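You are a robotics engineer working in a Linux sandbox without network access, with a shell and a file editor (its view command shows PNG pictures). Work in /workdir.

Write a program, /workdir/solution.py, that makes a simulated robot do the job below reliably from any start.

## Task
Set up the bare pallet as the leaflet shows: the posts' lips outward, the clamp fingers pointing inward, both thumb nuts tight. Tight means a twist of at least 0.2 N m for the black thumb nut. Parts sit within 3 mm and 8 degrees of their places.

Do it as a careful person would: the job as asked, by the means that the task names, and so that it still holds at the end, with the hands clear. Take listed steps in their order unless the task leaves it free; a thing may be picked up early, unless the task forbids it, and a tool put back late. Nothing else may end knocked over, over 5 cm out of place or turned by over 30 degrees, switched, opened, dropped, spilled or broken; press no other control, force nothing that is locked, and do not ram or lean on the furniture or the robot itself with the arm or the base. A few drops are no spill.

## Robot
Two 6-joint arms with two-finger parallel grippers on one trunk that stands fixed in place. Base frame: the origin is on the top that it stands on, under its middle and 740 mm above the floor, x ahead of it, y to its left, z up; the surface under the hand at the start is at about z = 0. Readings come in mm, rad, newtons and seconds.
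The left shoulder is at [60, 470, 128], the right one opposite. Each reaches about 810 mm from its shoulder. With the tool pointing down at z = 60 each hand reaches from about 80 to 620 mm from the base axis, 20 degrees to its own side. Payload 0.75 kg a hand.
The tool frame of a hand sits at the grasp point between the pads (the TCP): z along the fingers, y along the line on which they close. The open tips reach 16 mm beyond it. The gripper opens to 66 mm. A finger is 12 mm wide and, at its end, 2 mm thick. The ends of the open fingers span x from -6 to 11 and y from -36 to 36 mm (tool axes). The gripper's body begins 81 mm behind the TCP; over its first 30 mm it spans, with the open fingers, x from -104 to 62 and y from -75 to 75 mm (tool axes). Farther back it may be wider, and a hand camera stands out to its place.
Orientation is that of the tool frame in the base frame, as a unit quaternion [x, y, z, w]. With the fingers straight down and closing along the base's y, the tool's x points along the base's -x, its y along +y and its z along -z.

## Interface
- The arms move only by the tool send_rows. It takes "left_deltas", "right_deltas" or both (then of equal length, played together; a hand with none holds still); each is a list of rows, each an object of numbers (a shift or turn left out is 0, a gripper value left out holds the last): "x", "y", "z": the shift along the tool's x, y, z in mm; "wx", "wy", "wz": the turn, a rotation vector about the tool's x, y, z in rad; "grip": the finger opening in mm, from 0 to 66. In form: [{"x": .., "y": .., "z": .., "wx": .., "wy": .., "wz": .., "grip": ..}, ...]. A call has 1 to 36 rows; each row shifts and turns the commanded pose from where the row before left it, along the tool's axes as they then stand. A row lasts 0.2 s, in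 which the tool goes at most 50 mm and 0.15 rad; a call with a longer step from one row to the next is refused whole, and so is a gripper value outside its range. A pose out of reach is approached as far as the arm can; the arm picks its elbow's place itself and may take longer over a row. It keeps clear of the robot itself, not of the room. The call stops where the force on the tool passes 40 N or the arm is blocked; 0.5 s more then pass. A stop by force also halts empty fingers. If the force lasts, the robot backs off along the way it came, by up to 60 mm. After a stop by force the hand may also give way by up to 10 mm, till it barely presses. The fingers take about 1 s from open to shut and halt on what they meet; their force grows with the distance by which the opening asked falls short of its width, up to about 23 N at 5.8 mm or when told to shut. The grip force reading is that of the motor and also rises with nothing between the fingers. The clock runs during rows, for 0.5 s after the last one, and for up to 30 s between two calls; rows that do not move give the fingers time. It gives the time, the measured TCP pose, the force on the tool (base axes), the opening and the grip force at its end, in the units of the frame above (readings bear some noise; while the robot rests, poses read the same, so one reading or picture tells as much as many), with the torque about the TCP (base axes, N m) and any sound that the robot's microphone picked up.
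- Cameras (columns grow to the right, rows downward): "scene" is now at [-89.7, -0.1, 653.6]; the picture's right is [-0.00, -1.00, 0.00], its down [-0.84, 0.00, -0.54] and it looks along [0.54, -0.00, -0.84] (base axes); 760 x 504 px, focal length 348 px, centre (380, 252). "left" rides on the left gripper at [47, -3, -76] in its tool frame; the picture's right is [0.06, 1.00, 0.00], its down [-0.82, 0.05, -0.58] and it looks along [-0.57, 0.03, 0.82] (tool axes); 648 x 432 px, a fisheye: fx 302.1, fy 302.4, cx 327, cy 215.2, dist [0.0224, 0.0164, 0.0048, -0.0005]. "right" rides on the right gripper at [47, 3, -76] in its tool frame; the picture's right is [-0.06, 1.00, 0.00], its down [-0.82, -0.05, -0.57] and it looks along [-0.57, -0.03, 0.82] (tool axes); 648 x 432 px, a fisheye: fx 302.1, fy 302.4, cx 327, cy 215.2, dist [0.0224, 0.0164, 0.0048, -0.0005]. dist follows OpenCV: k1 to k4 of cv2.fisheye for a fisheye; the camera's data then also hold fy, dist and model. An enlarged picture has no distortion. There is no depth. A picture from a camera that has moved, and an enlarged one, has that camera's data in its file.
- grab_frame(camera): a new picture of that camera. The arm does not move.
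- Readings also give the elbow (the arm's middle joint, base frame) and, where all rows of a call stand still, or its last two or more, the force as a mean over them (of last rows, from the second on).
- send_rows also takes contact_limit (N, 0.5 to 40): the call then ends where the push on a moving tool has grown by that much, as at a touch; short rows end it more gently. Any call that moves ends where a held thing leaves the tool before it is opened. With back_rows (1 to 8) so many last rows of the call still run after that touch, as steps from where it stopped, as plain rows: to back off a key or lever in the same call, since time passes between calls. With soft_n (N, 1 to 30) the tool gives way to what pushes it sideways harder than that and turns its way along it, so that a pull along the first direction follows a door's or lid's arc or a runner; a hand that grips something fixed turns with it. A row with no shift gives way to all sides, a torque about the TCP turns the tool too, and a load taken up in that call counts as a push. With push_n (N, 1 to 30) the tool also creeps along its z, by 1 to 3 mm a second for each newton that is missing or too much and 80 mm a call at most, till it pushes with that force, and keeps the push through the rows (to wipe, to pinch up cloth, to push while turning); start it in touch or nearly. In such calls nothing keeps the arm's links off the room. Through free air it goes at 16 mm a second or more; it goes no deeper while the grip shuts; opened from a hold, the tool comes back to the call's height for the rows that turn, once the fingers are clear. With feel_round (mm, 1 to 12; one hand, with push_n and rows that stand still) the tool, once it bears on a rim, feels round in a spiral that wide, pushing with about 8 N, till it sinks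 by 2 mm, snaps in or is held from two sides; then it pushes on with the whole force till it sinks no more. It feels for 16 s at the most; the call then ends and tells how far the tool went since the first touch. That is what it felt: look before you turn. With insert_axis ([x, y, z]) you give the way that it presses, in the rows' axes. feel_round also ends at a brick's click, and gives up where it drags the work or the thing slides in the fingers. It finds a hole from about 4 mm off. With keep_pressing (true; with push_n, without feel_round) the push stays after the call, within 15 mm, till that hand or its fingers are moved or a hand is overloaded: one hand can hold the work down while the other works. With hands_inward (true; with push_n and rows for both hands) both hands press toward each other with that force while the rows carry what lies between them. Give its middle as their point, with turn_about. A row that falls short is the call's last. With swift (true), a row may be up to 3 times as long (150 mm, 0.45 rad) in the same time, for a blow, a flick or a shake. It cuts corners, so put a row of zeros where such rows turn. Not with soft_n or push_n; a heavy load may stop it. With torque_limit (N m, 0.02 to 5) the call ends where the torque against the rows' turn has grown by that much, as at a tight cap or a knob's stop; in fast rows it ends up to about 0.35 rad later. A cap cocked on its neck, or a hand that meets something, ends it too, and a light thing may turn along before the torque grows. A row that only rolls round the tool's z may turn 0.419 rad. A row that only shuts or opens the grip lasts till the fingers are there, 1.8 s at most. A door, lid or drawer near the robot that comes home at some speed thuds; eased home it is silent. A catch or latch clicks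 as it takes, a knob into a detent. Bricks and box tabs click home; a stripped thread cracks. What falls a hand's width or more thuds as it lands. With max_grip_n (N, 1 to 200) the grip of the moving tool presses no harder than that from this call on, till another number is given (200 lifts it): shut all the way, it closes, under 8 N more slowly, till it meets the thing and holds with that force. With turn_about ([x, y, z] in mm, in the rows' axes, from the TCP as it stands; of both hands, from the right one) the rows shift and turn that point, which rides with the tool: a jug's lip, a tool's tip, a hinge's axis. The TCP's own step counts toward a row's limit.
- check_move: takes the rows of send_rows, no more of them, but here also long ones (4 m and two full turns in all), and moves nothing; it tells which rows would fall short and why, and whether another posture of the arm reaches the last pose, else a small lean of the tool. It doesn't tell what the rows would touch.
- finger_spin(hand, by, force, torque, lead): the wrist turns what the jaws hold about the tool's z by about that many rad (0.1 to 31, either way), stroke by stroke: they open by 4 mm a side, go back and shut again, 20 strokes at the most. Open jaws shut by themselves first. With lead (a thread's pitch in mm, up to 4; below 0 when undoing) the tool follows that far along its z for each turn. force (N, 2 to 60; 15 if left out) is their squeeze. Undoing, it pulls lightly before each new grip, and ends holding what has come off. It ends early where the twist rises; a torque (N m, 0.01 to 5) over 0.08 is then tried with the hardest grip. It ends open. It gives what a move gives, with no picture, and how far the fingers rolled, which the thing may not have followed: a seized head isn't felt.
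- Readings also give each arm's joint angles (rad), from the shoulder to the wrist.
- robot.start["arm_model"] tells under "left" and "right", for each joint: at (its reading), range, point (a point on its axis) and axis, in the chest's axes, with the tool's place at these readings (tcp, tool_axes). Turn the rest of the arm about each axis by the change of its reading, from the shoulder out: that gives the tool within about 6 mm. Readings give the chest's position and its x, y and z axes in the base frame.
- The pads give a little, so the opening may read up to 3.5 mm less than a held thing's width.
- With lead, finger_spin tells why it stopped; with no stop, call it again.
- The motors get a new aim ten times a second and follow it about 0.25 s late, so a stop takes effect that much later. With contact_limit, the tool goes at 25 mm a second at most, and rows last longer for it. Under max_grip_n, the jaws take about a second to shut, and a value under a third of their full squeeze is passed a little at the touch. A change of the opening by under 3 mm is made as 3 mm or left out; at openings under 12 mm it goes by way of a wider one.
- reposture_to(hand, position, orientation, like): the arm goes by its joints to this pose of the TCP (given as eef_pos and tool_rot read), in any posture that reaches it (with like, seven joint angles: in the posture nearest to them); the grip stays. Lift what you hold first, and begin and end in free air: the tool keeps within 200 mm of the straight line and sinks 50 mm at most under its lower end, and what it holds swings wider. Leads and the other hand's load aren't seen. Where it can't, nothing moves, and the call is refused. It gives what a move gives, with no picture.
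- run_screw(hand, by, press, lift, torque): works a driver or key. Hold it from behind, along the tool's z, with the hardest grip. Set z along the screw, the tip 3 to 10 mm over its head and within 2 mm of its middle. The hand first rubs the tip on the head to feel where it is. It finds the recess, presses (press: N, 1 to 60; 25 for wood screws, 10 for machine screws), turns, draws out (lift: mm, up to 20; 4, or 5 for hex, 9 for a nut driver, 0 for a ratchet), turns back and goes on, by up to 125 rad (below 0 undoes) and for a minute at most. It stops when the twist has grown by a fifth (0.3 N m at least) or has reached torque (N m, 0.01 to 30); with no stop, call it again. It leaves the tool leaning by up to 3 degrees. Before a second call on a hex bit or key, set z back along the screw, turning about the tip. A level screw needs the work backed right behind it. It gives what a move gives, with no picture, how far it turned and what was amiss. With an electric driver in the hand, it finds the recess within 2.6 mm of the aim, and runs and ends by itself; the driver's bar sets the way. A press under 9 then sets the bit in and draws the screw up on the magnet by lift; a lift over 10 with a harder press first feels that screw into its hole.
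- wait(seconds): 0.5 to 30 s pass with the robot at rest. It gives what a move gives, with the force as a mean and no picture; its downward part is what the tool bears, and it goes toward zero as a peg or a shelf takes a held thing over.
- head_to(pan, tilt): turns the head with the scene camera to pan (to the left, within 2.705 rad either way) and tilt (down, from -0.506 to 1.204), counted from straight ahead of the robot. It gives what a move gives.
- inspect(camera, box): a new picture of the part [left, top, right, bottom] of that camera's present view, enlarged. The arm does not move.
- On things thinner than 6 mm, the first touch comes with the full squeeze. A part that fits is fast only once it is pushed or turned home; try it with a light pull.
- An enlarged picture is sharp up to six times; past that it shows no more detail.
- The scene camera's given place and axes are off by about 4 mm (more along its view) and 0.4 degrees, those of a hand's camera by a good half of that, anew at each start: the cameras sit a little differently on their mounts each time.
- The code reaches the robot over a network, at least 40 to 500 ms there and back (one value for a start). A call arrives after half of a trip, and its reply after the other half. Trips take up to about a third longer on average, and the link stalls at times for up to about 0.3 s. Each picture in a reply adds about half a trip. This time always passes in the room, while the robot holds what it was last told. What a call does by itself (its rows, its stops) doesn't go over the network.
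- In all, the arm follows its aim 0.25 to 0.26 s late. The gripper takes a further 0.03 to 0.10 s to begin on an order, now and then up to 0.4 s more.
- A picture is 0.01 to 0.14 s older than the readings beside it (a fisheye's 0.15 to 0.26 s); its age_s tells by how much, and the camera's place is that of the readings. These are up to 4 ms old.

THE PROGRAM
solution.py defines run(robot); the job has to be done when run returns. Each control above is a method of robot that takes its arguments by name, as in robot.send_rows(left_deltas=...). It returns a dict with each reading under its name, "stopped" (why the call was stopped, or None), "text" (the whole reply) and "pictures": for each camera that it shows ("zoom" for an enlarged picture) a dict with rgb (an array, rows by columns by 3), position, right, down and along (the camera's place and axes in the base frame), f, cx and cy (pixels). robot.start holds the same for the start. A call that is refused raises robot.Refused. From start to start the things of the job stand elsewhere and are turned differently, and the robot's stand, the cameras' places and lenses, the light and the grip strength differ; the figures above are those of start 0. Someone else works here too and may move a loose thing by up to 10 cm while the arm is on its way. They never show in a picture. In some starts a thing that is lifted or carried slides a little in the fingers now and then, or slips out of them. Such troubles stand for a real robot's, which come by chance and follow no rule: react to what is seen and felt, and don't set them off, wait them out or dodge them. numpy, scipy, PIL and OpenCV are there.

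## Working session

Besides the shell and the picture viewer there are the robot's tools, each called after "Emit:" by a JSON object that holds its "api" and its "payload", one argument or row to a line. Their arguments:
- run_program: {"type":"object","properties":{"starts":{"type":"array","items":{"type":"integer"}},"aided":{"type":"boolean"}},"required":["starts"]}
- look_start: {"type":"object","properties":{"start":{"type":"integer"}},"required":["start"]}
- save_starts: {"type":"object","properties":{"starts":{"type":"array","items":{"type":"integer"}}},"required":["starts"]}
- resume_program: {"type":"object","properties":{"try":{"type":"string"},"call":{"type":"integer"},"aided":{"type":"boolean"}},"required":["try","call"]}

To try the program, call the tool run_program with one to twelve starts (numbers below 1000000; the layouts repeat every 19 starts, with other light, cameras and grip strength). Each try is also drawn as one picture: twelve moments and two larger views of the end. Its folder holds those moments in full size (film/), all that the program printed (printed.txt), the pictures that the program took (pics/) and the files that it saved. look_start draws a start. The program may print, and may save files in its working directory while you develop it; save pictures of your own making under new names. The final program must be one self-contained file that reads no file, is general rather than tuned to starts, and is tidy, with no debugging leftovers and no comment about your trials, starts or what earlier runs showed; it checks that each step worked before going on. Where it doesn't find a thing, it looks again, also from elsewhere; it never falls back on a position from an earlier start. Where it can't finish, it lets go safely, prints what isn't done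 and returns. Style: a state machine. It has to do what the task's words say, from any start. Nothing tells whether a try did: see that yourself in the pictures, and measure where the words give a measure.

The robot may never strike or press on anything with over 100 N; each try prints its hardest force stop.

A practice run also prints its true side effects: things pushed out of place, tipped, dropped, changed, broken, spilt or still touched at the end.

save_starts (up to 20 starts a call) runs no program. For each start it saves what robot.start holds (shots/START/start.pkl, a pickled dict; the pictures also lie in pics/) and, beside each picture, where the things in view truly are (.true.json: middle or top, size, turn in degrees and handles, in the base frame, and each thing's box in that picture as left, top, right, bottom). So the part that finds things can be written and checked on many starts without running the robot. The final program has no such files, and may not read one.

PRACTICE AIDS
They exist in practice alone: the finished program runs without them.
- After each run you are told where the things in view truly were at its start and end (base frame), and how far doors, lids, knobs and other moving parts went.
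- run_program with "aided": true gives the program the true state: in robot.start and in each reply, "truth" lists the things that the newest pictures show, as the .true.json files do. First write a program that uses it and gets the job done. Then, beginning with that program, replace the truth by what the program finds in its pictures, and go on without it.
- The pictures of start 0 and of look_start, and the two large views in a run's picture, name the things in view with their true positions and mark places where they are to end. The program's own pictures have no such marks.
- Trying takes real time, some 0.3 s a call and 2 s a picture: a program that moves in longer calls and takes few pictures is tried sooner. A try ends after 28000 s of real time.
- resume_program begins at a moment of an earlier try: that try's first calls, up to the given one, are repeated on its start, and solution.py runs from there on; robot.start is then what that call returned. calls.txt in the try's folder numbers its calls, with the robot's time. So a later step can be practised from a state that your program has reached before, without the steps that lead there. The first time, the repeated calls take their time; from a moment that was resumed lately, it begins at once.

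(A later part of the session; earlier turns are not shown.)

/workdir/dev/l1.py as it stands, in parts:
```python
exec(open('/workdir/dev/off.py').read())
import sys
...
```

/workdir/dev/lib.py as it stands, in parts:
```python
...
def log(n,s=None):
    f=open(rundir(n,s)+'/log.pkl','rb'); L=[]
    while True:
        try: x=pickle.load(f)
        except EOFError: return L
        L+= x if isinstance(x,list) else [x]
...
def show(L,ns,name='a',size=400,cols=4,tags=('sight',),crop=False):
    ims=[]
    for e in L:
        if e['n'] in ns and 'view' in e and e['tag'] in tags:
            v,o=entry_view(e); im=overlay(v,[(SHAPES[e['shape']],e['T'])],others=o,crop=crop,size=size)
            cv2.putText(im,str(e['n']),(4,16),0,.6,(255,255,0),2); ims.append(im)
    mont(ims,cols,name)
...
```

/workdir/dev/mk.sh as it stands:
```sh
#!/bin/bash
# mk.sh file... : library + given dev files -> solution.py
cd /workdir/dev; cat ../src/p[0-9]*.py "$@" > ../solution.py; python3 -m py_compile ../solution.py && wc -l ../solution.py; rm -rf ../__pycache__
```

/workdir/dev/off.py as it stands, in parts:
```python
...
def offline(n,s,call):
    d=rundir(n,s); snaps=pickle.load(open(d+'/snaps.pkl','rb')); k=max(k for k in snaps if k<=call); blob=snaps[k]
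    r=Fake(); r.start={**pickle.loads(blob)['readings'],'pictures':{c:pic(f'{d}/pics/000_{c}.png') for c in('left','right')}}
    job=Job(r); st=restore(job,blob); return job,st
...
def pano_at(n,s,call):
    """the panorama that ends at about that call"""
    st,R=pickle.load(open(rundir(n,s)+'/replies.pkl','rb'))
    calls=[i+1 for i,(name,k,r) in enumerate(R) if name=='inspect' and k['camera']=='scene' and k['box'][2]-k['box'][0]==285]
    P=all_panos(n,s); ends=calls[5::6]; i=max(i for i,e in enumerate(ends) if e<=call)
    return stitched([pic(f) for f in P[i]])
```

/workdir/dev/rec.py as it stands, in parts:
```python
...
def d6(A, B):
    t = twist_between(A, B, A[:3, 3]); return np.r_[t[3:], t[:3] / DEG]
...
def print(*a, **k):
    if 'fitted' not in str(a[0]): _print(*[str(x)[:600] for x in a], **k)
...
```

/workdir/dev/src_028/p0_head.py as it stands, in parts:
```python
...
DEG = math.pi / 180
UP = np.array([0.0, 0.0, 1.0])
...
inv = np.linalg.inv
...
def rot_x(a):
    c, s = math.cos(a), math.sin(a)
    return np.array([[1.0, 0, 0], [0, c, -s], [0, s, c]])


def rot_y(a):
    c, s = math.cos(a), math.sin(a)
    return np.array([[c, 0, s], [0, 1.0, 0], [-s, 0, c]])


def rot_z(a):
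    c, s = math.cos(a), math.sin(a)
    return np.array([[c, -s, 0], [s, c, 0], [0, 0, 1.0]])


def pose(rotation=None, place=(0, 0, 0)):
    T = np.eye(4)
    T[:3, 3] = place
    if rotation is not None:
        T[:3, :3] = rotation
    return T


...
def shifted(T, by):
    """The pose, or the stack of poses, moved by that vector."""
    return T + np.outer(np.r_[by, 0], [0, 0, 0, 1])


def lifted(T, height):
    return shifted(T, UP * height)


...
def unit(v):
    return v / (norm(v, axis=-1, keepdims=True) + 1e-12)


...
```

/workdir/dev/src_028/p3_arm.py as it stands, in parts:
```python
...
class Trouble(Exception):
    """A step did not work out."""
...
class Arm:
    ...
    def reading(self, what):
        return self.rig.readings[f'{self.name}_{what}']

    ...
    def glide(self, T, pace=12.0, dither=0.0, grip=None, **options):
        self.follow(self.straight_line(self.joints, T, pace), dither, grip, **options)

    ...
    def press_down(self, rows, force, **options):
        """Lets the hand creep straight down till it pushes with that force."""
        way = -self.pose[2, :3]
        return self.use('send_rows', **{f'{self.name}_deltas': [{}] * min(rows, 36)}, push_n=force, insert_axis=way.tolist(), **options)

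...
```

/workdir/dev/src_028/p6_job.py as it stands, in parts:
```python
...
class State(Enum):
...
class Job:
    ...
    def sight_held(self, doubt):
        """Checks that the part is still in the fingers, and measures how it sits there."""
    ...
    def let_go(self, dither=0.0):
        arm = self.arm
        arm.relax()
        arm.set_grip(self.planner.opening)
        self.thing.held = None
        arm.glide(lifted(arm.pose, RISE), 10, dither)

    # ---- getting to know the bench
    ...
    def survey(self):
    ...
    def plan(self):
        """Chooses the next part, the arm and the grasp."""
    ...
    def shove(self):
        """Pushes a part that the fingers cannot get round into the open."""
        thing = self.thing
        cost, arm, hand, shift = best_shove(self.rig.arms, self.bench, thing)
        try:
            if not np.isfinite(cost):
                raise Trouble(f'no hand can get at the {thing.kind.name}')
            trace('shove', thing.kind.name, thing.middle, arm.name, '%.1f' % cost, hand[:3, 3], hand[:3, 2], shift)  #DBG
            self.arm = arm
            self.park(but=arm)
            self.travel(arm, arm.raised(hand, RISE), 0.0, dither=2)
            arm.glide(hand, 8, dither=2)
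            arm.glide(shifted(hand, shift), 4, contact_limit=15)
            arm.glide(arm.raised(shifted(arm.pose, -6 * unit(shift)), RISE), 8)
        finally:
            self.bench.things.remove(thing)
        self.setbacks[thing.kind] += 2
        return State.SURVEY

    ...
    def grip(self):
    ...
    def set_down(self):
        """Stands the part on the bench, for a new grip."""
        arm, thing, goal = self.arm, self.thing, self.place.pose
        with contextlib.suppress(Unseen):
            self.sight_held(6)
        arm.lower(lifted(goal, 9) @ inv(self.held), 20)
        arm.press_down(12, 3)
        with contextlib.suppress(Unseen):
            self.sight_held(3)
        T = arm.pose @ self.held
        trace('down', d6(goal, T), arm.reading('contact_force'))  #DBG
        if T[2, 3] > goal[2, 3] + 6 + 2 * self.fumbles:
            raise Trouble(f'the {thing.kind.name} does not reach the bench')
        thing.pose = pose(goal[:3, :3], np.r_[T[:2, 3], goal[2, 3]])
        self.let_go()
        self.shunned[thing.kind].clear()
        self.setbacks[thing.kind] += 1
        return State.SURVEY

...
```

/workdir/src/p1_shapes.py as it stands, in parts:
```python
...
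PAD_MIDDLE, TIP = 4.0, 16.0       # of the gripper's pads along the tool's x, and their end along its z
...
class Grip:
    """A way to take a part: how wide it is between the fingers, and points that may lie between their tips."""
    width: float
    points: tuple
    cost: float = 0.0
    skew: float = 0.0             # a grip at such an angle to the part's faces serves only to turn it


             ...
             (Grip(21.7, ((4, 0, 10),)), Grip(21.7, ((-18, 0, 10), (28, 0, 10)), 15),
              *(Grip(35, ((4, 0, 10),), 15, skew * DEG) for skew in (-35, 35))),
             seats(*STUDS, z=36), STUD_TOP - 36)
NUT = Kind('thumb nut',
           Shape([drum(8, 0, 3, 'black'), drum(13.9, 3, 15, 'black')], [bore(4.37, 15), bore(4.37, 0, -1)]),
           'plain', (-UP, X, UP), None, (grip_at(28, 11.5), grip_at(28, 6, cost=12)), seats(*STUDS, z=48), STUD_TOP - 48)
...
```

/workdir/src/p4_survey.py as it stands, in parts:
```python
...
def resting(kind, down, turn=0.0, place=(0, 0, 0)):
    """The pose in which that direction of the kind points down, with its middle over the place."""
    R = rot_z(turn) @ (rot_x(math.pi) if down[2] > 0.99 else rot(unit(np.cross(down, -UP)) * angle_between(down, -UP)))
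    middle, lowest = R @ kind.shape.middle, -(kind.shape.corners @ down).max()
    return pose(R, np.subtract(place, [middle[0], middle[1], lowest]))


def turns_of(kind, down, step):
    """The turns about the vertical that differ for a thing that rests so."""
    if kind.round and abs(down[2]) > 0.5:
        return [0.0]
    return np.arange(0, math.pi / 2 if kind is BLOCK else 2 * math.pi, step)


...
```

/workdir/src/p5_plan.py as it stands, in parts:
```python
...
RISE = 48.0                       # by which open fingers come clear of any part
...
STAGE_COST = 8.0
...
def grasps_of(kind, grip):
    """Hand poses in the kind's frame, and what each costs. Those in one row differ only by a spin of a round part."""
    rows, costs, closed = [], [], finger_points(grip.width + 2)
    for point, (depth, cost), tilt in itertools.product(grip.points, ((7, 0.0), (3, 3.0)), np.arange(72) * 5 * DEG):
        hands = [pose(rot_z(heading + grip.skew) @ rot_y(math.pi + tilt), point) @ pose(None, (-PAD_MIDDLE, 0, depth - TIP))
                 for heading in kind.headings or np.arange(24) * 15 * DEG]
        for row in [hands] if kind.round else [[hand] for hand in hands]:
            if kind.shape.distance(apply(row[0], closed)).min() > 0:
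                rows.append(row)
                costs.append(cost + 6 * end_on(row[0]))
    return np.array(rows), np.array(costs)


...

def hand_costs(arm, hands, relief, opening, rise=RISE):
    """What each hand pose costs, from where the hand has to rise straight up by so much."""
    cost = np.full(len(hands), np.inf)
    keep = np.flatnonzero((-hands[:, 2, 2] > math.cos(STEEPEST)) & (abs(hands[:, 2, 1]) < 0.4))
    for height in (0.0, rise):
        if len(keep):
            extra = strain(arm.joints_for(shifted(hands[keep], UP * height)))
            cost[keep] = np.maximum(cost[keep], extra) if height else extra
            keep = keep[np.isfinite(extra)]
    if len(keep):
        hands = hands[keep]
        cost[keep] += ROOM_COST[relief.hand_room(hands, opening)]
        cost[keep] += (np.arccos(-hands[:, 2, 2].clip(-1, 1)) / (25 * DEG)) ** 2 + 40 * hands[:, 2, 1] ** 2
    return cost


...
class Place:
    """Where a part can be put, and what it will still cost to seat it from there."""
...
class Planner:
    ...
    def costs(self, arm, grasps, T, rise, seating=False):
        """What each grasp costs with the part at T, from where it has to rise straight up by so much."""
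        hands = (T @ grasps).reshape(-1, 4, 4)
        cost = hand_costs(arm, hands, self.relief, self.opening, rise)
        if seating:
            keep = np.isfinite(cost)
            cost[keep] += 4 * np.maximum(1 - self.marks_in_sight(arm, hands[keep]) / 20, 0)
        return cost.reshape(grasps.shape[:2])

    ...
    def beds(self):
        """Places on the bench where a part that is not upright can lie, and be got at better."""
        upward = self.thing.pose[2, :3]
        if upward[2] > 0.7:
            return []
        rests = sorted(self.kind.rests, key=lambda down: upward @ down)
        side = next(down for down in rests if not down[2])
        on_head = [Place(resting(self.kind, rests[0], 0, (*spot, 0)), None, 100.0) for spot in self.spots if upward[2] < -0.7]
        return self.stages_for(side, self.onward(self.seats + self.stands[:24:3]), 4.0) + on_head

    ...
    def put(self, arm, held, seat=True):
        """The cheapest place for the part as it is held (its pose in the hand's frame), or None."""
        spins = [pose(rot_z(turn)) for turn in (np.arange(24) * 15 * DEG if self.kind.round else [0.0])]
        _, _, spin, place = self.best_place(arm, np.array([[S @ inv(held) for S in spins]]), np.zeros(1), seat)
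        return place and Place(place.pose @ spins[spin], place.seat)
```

View /workdir/v/a.png

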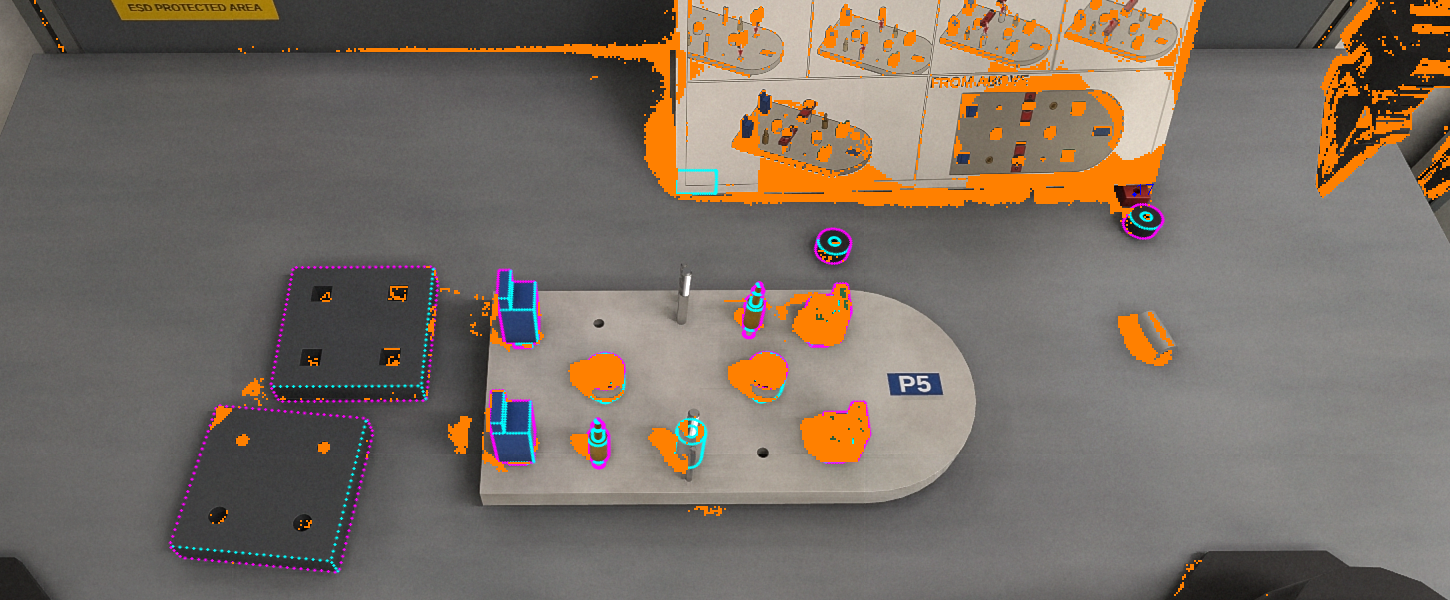

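```bash
cd /workdir/src; python3 - <<'E'
s=open('p1_shapes.py').read()
s=s.replace("""    skew: float = 0.0             # a grip at such an angle to the part's faces serves only to turn it
""","""    skew: float = 0.0             # a grip at such an angle to the part's faces serves only to turn it,
    roll: float = 0.0             # and one rolled so about its length serves only to tip it over
""")
s=s.replace("""              *(Grip(35, ((4, 0, 10),), 15, skew * DEG) for skew in (-35, 35))),""","""              *(Grip(35, ((4, 0, 10),), 15, skew * DEG) for skew in (-35, 35)), Grip(12, ((4, -7, 6),), 30, roll=90 * DEG)),""")
open('p1_shapes.py','w').write(s)

s=open('p5_plan.py').read()
s=s.replace("""        hands = [pose(rot_z(heading + grip.skew) @ rot_y(math.pi + tilt), point) @ pose(None, (-PAD_MIDDLE, 0, depth - TIP))
                 for heading""","""        hands = [pose(rot_x(grip.roll) @ rot_z(heading + grip.skew) @ rot_y(math.pi + tilt), point)
                 @ pose(None, (-PAD_MIDDLE, 0, depth - TIP)) for heading""")
s=s.replace("def hand_costs(arm, hands, relief, opening, rise=RISE):","def hand_costs(arm, hands, relief, opening, rise=RISE, roll=0.0):")
s=s.replace("(abs(hands[:, 2, 1]) < 0.4))","(abs(hands[:, 2, 1]) < math.sin(24 * DEG + roll / 4)))")
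s=s.replace("cost = hand_costs(arm, hands, self.relief, self.opening, rise)","cost = hand_costs(arm, hands, self.relief, self.opening, rise, self.grip.roll)")
s=s.replace("""            return []
        rests = sorted""","""            return []
        if self.grip.roll:        # let go at such a slant, it falls flat
            return [Place(resting(self.kind, unit(Y + side * UP), turn, (*spot, 0)), None, 3 * STAGE_COST)
                    for spot in self.spots for side in (-1, 1) for turn in turns_of(self.kind, Y, 30 * DEG)]
        rests = sorted""")
open('p5_plan.py','w').write(s)

s=open('p6_job.py').read()
s=s.replace("""        self.thing.held = None
        arm.glide(lifted(arm.pose, RISE), 10, dither)
""","""        self.thing.held, across = None, arm.pose[:3, 1]
        arm.glide(shifted(arm.pose, RISE * unit(UP - across * across[2])), 10, dither)
""")
s=s.replace("""            if not np.isfinite(cost):
                raise Trouble(f'no hand can get at the {thing.kind.name}')
            trace('shove'""","""            if not np.isfinite(cost):
                self.bench.refuted.append(thing)
                raise Trouble(f'no hand can get at the {thing.kind.name}')
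            trace('shove'""")
old=s[s.index("        arm.press_down(12, 3)\n"):s.index("        thing.pose = pose(goal[:3, :3], np.r_[T[:2, 3]")]
new='''        for leeway in (3, 5, 7 + 2 * self.fumbles):
            arm.press_down(12, 3)
            with contextlib.suppress(Unseen):
                self.sight_held(3)
            T = arm.pose @ self.held
            trace('down', d6(goal, T), arm.reading('contact_force'))  #DBG
            if T[2, 3] < goal[2, 3] + leeway:
                break
        else:
            raise Trouble(f'the {thing.kind.name} does not reach the bench')
'''
s=s.replace(old,new)
open('p6_job.py','w').write(s)
E
cd ../dev; cat > l2.py <<'E'
exec(open('/workdir/dev/off.py').read())
for c in (728,750,844):
    job,_=offline(28,66,c); b=job.bench; v=pano_at(28,66,c); b.survey(v)
    def trace(*a,**k): print(*a)
    t=time.time(); print(job.plan(), '%.0f s'%(time.time()-t))
    if job.grasp is not None:
        pl=job.planner.put(job.arm,inv(job.grasp)); print(pl.pose[:3,3],(pl.pose@job.grasp)[:3,2],job.planner.grip.roll)
E
python3 l2.py; cat x1.py | head -20
```

```text
plan clamp finger [ 598.02 -379.6    10.8 ] up -0.01 right cost 89.3 tilt 1 11 ((4, -7, 6),) 0.0
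State.APPROACH 2 s
[ 168.46 -139.99    7.67] [-0.35 -0.61 -0.71] 1.5707963267948966
plan clamp finger [ 537.53 -241.32   10.96] up -0.03 right cost 82.5 tilt 2 11 ((4, -7, 6),) 0.0
State.APPROACH 2 s
[ 151.54 -140.01   16.16] [-0.35 -0.61 -0.71] 1.5707963267948966
plan clamp finger [549.73  28.63  10.62] up 0.02 left cost 105.3 tilt 30 5 ((4, -7, 6),) 0.0
State.APPROACH 1 s
[104.22 127.34  16.16] [-0.74  0.28 -0.61] 1.5707963267948966
def run(robot):
    np.set_printoptions(precision=1, suppress=True, linewidth=200)
    rig = Rig(robot); out = open('out.txt', 'w')
    for arm in rig.arms: arm.glide(parking(arm), 35)
    for arm in rig.arms:
        for place, lean in (((230, 110), 0), ((340, -10), 10)):
            place = (place[0], place[1] * arm.side, 150)
            T = pointing_down(place, math.atan2(place[1] - arm.shoulder[1], place[0] - 60) + 0.5, lean * DEG)
            q = arm.joints_for(T); s = np.sign(arm.joints_for(lifted(T, -3)) - q + 1e-5)
            arm.follow(arm.joint_line(arm.joints, q, 40))
            print(arm.name, q, s, file=out)
            for n, back in ((3, 2.5), (6, 2.5)):
                corr = np.zeros(6)
                for k in range(5):
                    aim = q + corr + s * FRICTION
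                    start = aim - s * FRICTION * (2 + back)
                    arm.send([start] * 2 + [start + (aim - start) * x for x in np.linspace(0, 1, n + 1)[1:]] + [aim] * 2)
                    err = arm.joints - q
                    print(n, k, err * 1000, arm.pose[:3, 3] - T[:3, 3], file=out)
                    if k >= 1: corr = corr - err
```

```bash
cd /workdir/dev; grep -n "== " ../runs/028_start66/trace.txt | awk '$0 ~ /:7[12][0-9] /' | cut -c1-80; cat > t1.py <<'E'
RESUME = ('028_start66', 721)
def HOOK(job):
    job.setbacks.clear(); return State.SURVEY
def WATCH(job, state):
    if job.step is NUT: raise Enough
E
./mk.sh rec.py t1.py
```

```text
609:711 1482 == PLAN right clamp finger
611:711 1482 == APPROACH right clamp finger
615:715 1498 == GRIP right clamp finger
618:718 1503 == CARRY right clamp finger
622:720 1506 == RECOVER right clamp finger
623:721 1507 == SURVEY right clamp finger
625:728 1511 == PLAN right clamp finger
626:728 1511 == SHOVE right clamp finger
2224 ../solution.py
```

Emit:
{"api": "resume_program", "payload": {
  "try": "028_start66",
  "call": 721,
  "aided": true
}}

```text
start 66: the program ran to its end; ended at 1629 s after 57 calls; force stops 0; side effects: none; picture: runs/029_start66/film.png
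truly, at the start (base frame, mm): tall corner post middle [538.0, 157.0, 37.0], turned 162.0 degrees; tall corner post middle [257.0, 64.0, 37.0], turned -148.0 degrees; short corner post middle [359.0, 403.0, 28.0], turned 40.0 degrees; short corner post middle [537.0, 39.0, 28.0], turned -117.0 degrees; rest pad middle [267.0, 133.0, 21.0], turned 159.0 degrees; locating pin middle [244.0, 334.0, 38.0], turned -88.0 degrees; rest pad middle [333.0, 325.0, 21.0], turned 90.0 degrees; locating pin middle [246.0, 272.0, 38.0], turned -88.0 degrees; spacer sleeve middle [220.0, -158.0, 18.0], turned -93.0 degrees; clamp finger middle [622.0, -377.0, 6.0], turned 105.0 degrees; spacer sleeve middle [270.0, -264.0, 18.0], turned 61.0 degrees; clamp finger middle [225.0, -89.0, 6.0], turned -128.0 degrees; black thumb nut middle [400.0, -280.0, 8.0], turned 69.0 degrees; black thumb nut middle [207.0, -344.0, 8.0], turned -115.0 degrees; bare pallet middle [390.0, 10.0, 47.0], turned -90.0 degrees; pin block middle [214.0, 302.0, 11.0], turned -88.0 degrees
truly, at the end (base frame, mm): tall corner post middle [442.0, 170.0, 53.0], turned -90.0 degrees; tall corner post middle [338.0, 170.0, 53.0], turned -90.0 degrees; short corner post middle [338.0, -65.0, 44.0], turned 90.0 degrees; short corner post middle [442.0, -65.0, 44.0], turned 90.0 degrees; rest pad middle [390.0, -15.0, 37.0], turned 100.0 degrees; locating pin middle [448.0, -9.0, 48.0], turned -162.0 degrees; rest pad middle [390.0, 105.0, 37.0], turned 58.0 degrees; locating pin middle [332.0, 110.0, 48.0], turned -95.0 degrees; clamp finger middle [443.0, 44.0, 74.0], turned 90.0 degrees; spacer sleeve middle [450.0, 45.0, 50.0], turned -165.0 degrees; clamp finger middle [338.0, 46.0, 74.0], turned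 90.0 degrees; black thumb nut middle [400.0, -280.0, 8.0], turned 69.0 degrees; black thumb nut middle [207.0, -344.0, 8.0], turned -115.0 degrees; bare pallet middle [390.0, 10.0, 47.0], turned -90.0 degrees; leaflet middle [675.0, 1.0, 133.0], turned -92.0 degrees; post block middle [455.0, 305.0, 11.0], turned -90.0 degrees
real 906 cpu 11 mem 440
```

```bash
cd /workdir/runs/029_start66; grep -v "== SURVEY\|== PLAN\|pallet" trace.txt | cut -c1-170 | head -50; cd ../../dev; python3 - <<'E'
exec(open('/workdir/dev/off.py').read())
L=log(29,66)
for e in L:
    if e['tag']=='survey': print(e['n'],[(t['centre'],t['yaw'],t['tilt']) for t in e['truth'] if 'finger' in t['name']])
show(L,[e['n'] for e in L],'a',size=380,cols=5)
E
```

```text
728 1511 survey True [388.9  56.4] -89.97 missing []
728 1511 plan clamp finger [ 598.  -379.6   10.8] up -0.01 right cost 89.4 tilt 0 11 ((4, -7, 6),) 0.0
728 1511 == APPROACH right clamp finger
730 1523 sight 0.83 [ 1.6 -1.3 -0.6 -0.  -0.3  0.1]
732 1529 sight 0.84 [-0.4  0.1 -0.  -0.1 -0.1  0. ]
732 1529 off [ 0.1 -0.6 -2.8]
734 1534 sight 0.84 [ 0.2 -0.1  0.1  0.1  0.  -0. ]
734 1534 off [ 0.5 -1.1  0.9]
734 1534 == GRIP right clamp finger
735 1536 grip 11.5 32.6
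737 1538 sight 0.73 [-0.3 -0.1 -0.2 -0.2  0.   0.2]
737 1538 == CARRY right clamp finger
737 1538 place [ 168.46 -139.99    7.67] False tilt 45 [ 1.23  0.68  1.45  0.09  1.72 -1.38]
739 1551 == SET_DOWN right clamp finger
740 1551 sight 0.70 [ 0.1  0.2  0.2  0.1 -0.6 -0.1]
743 1558 sight 0.65 [ 0.1 -0.  -0.1  0.  -0.3 -0.1]
743 1558 down [-0.5  1.9 -0.6  0.9  0.5  0. ] [0.4, 0.5, 4.4]
753 1571 survey True [388.9  56.4] -89.98 missing []
753 1571 plan clamp finger [ 168.2 -139.3    0. ] up 1.00 left cost 3.9 tilt 25 11 ((4, 0, 10),) 0.0
753 1571 == APPROACH left clamp finger
756 1586 sight 0.89 [0.2 0.5 1.  0.2 0.5 0.1]
758 1592 sight 0.84 [ 0.5 -0.2 -0.4 -0.2 -0.3  0. ]
758 1592 off [1.8 1.  2.7]
760 1597 sight 0.82 [ 0.1 -0.2 -0.   0.1 -0.1  0. ]
760 1597 off [0.7 0.1 2. ]
760 1597 == GRIP left clamp finger
761 1599 grip 20.8 33.3
763 1602 sight 0.78 [ 0.3 -0.   0.4  0.1 -0.2  0.5]
763 1602 == CARRY left clamp finger
763 1602 place [448.86  51.41  68.  ] True tilt 25 [ 0.95  0.64  1.13 -0.39  1.15  1.18]
765 1607 sight 0.68 [ 0.1  0.   0.1 -0.1  0.2 -0. ]
767 1612 == ALIGN left clamp finger
770 1615 sight 0.70 [-0.  -0.  -0.  -0.1 -0.1 -0. ]
771 1615 align [-0.4 -0.1  2.9 -0.4 -0.2  0.1] 0.4 0.4 [ 0.1  7.6 -4.1 -2.   3.2 -2.8]
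771 1615 == INSERT left clamp finger
773 1621 sight 0.71 [ 0.   0.   0.  -0.2  0.3 -0.2]
773 1621 insert 6 [ 1.  -0.8 -0.2 -0.1 -0.2  0.3] [-1.2, -0.1, 5.2] None
773 1621 == RELEASE left clamp finger
778 1628 sight 0.82 [ 0.7 -0.7  0.   0.   0.1  0.3]
778 1628 seated 1.0 0.0 0.4
728 [([608.0, -380.0, 11.0], 180.0, 90), ([338.0, 46.0, 74.0], 90.0, 0)]
753 [([163.0, -142.0, 6.0], 60.0, 180), ([338.0, 46.0, 74.0], 90.0, 0)]
```

View /workdir/v/a.png

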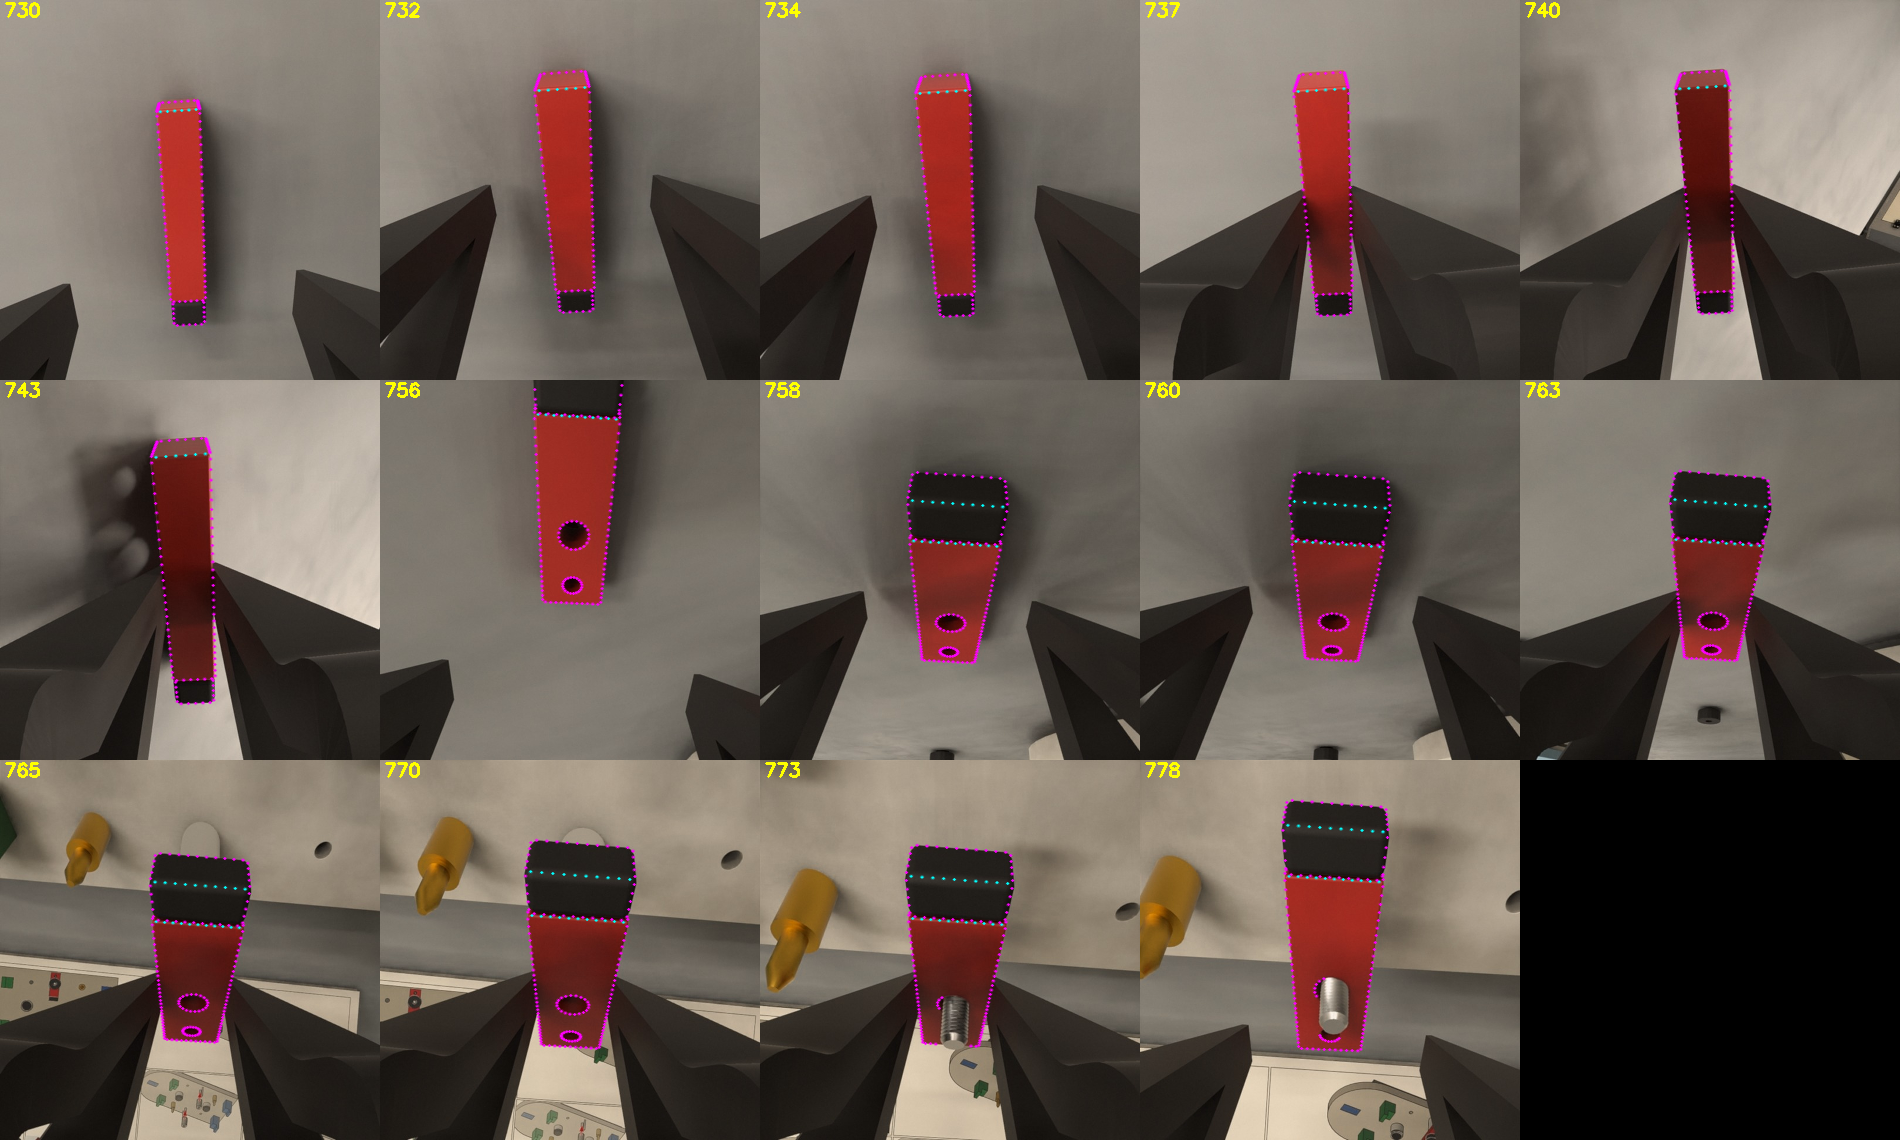

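```bash
cd /workdir; ls; wc -l src/*.py; cat dev/mk.sh; ls runs | tail -15
```

```text
dev
pics
runs
shots
solution.py
src
start0
v
   100 src/p0_head.py
   294 src/p1_shapes.py
   254 src/p2_vision.py
   311 src/p3_arm.py
   301 src/p4_survey.py
   289 src/p5_plan.py
   590 src/p6_job.py
  2139 total
#!/bin/bash
# mk.sh file... : library + given dev files -> solution.py
cd /workdir/dev; cat ../src/p[0-9]*.py "$@" > ../solution.py; python3 -m py_compile ../solution.py && wc -l ../solution.py; rm -rf ../__pycache__
026_start54
026_start55
027_start60
027_start61
027_start70
027_start71
027_start73
027_start74
028_start62
028_start64
028_start66
028_start67
028_start68
028_start89
029_start66
```

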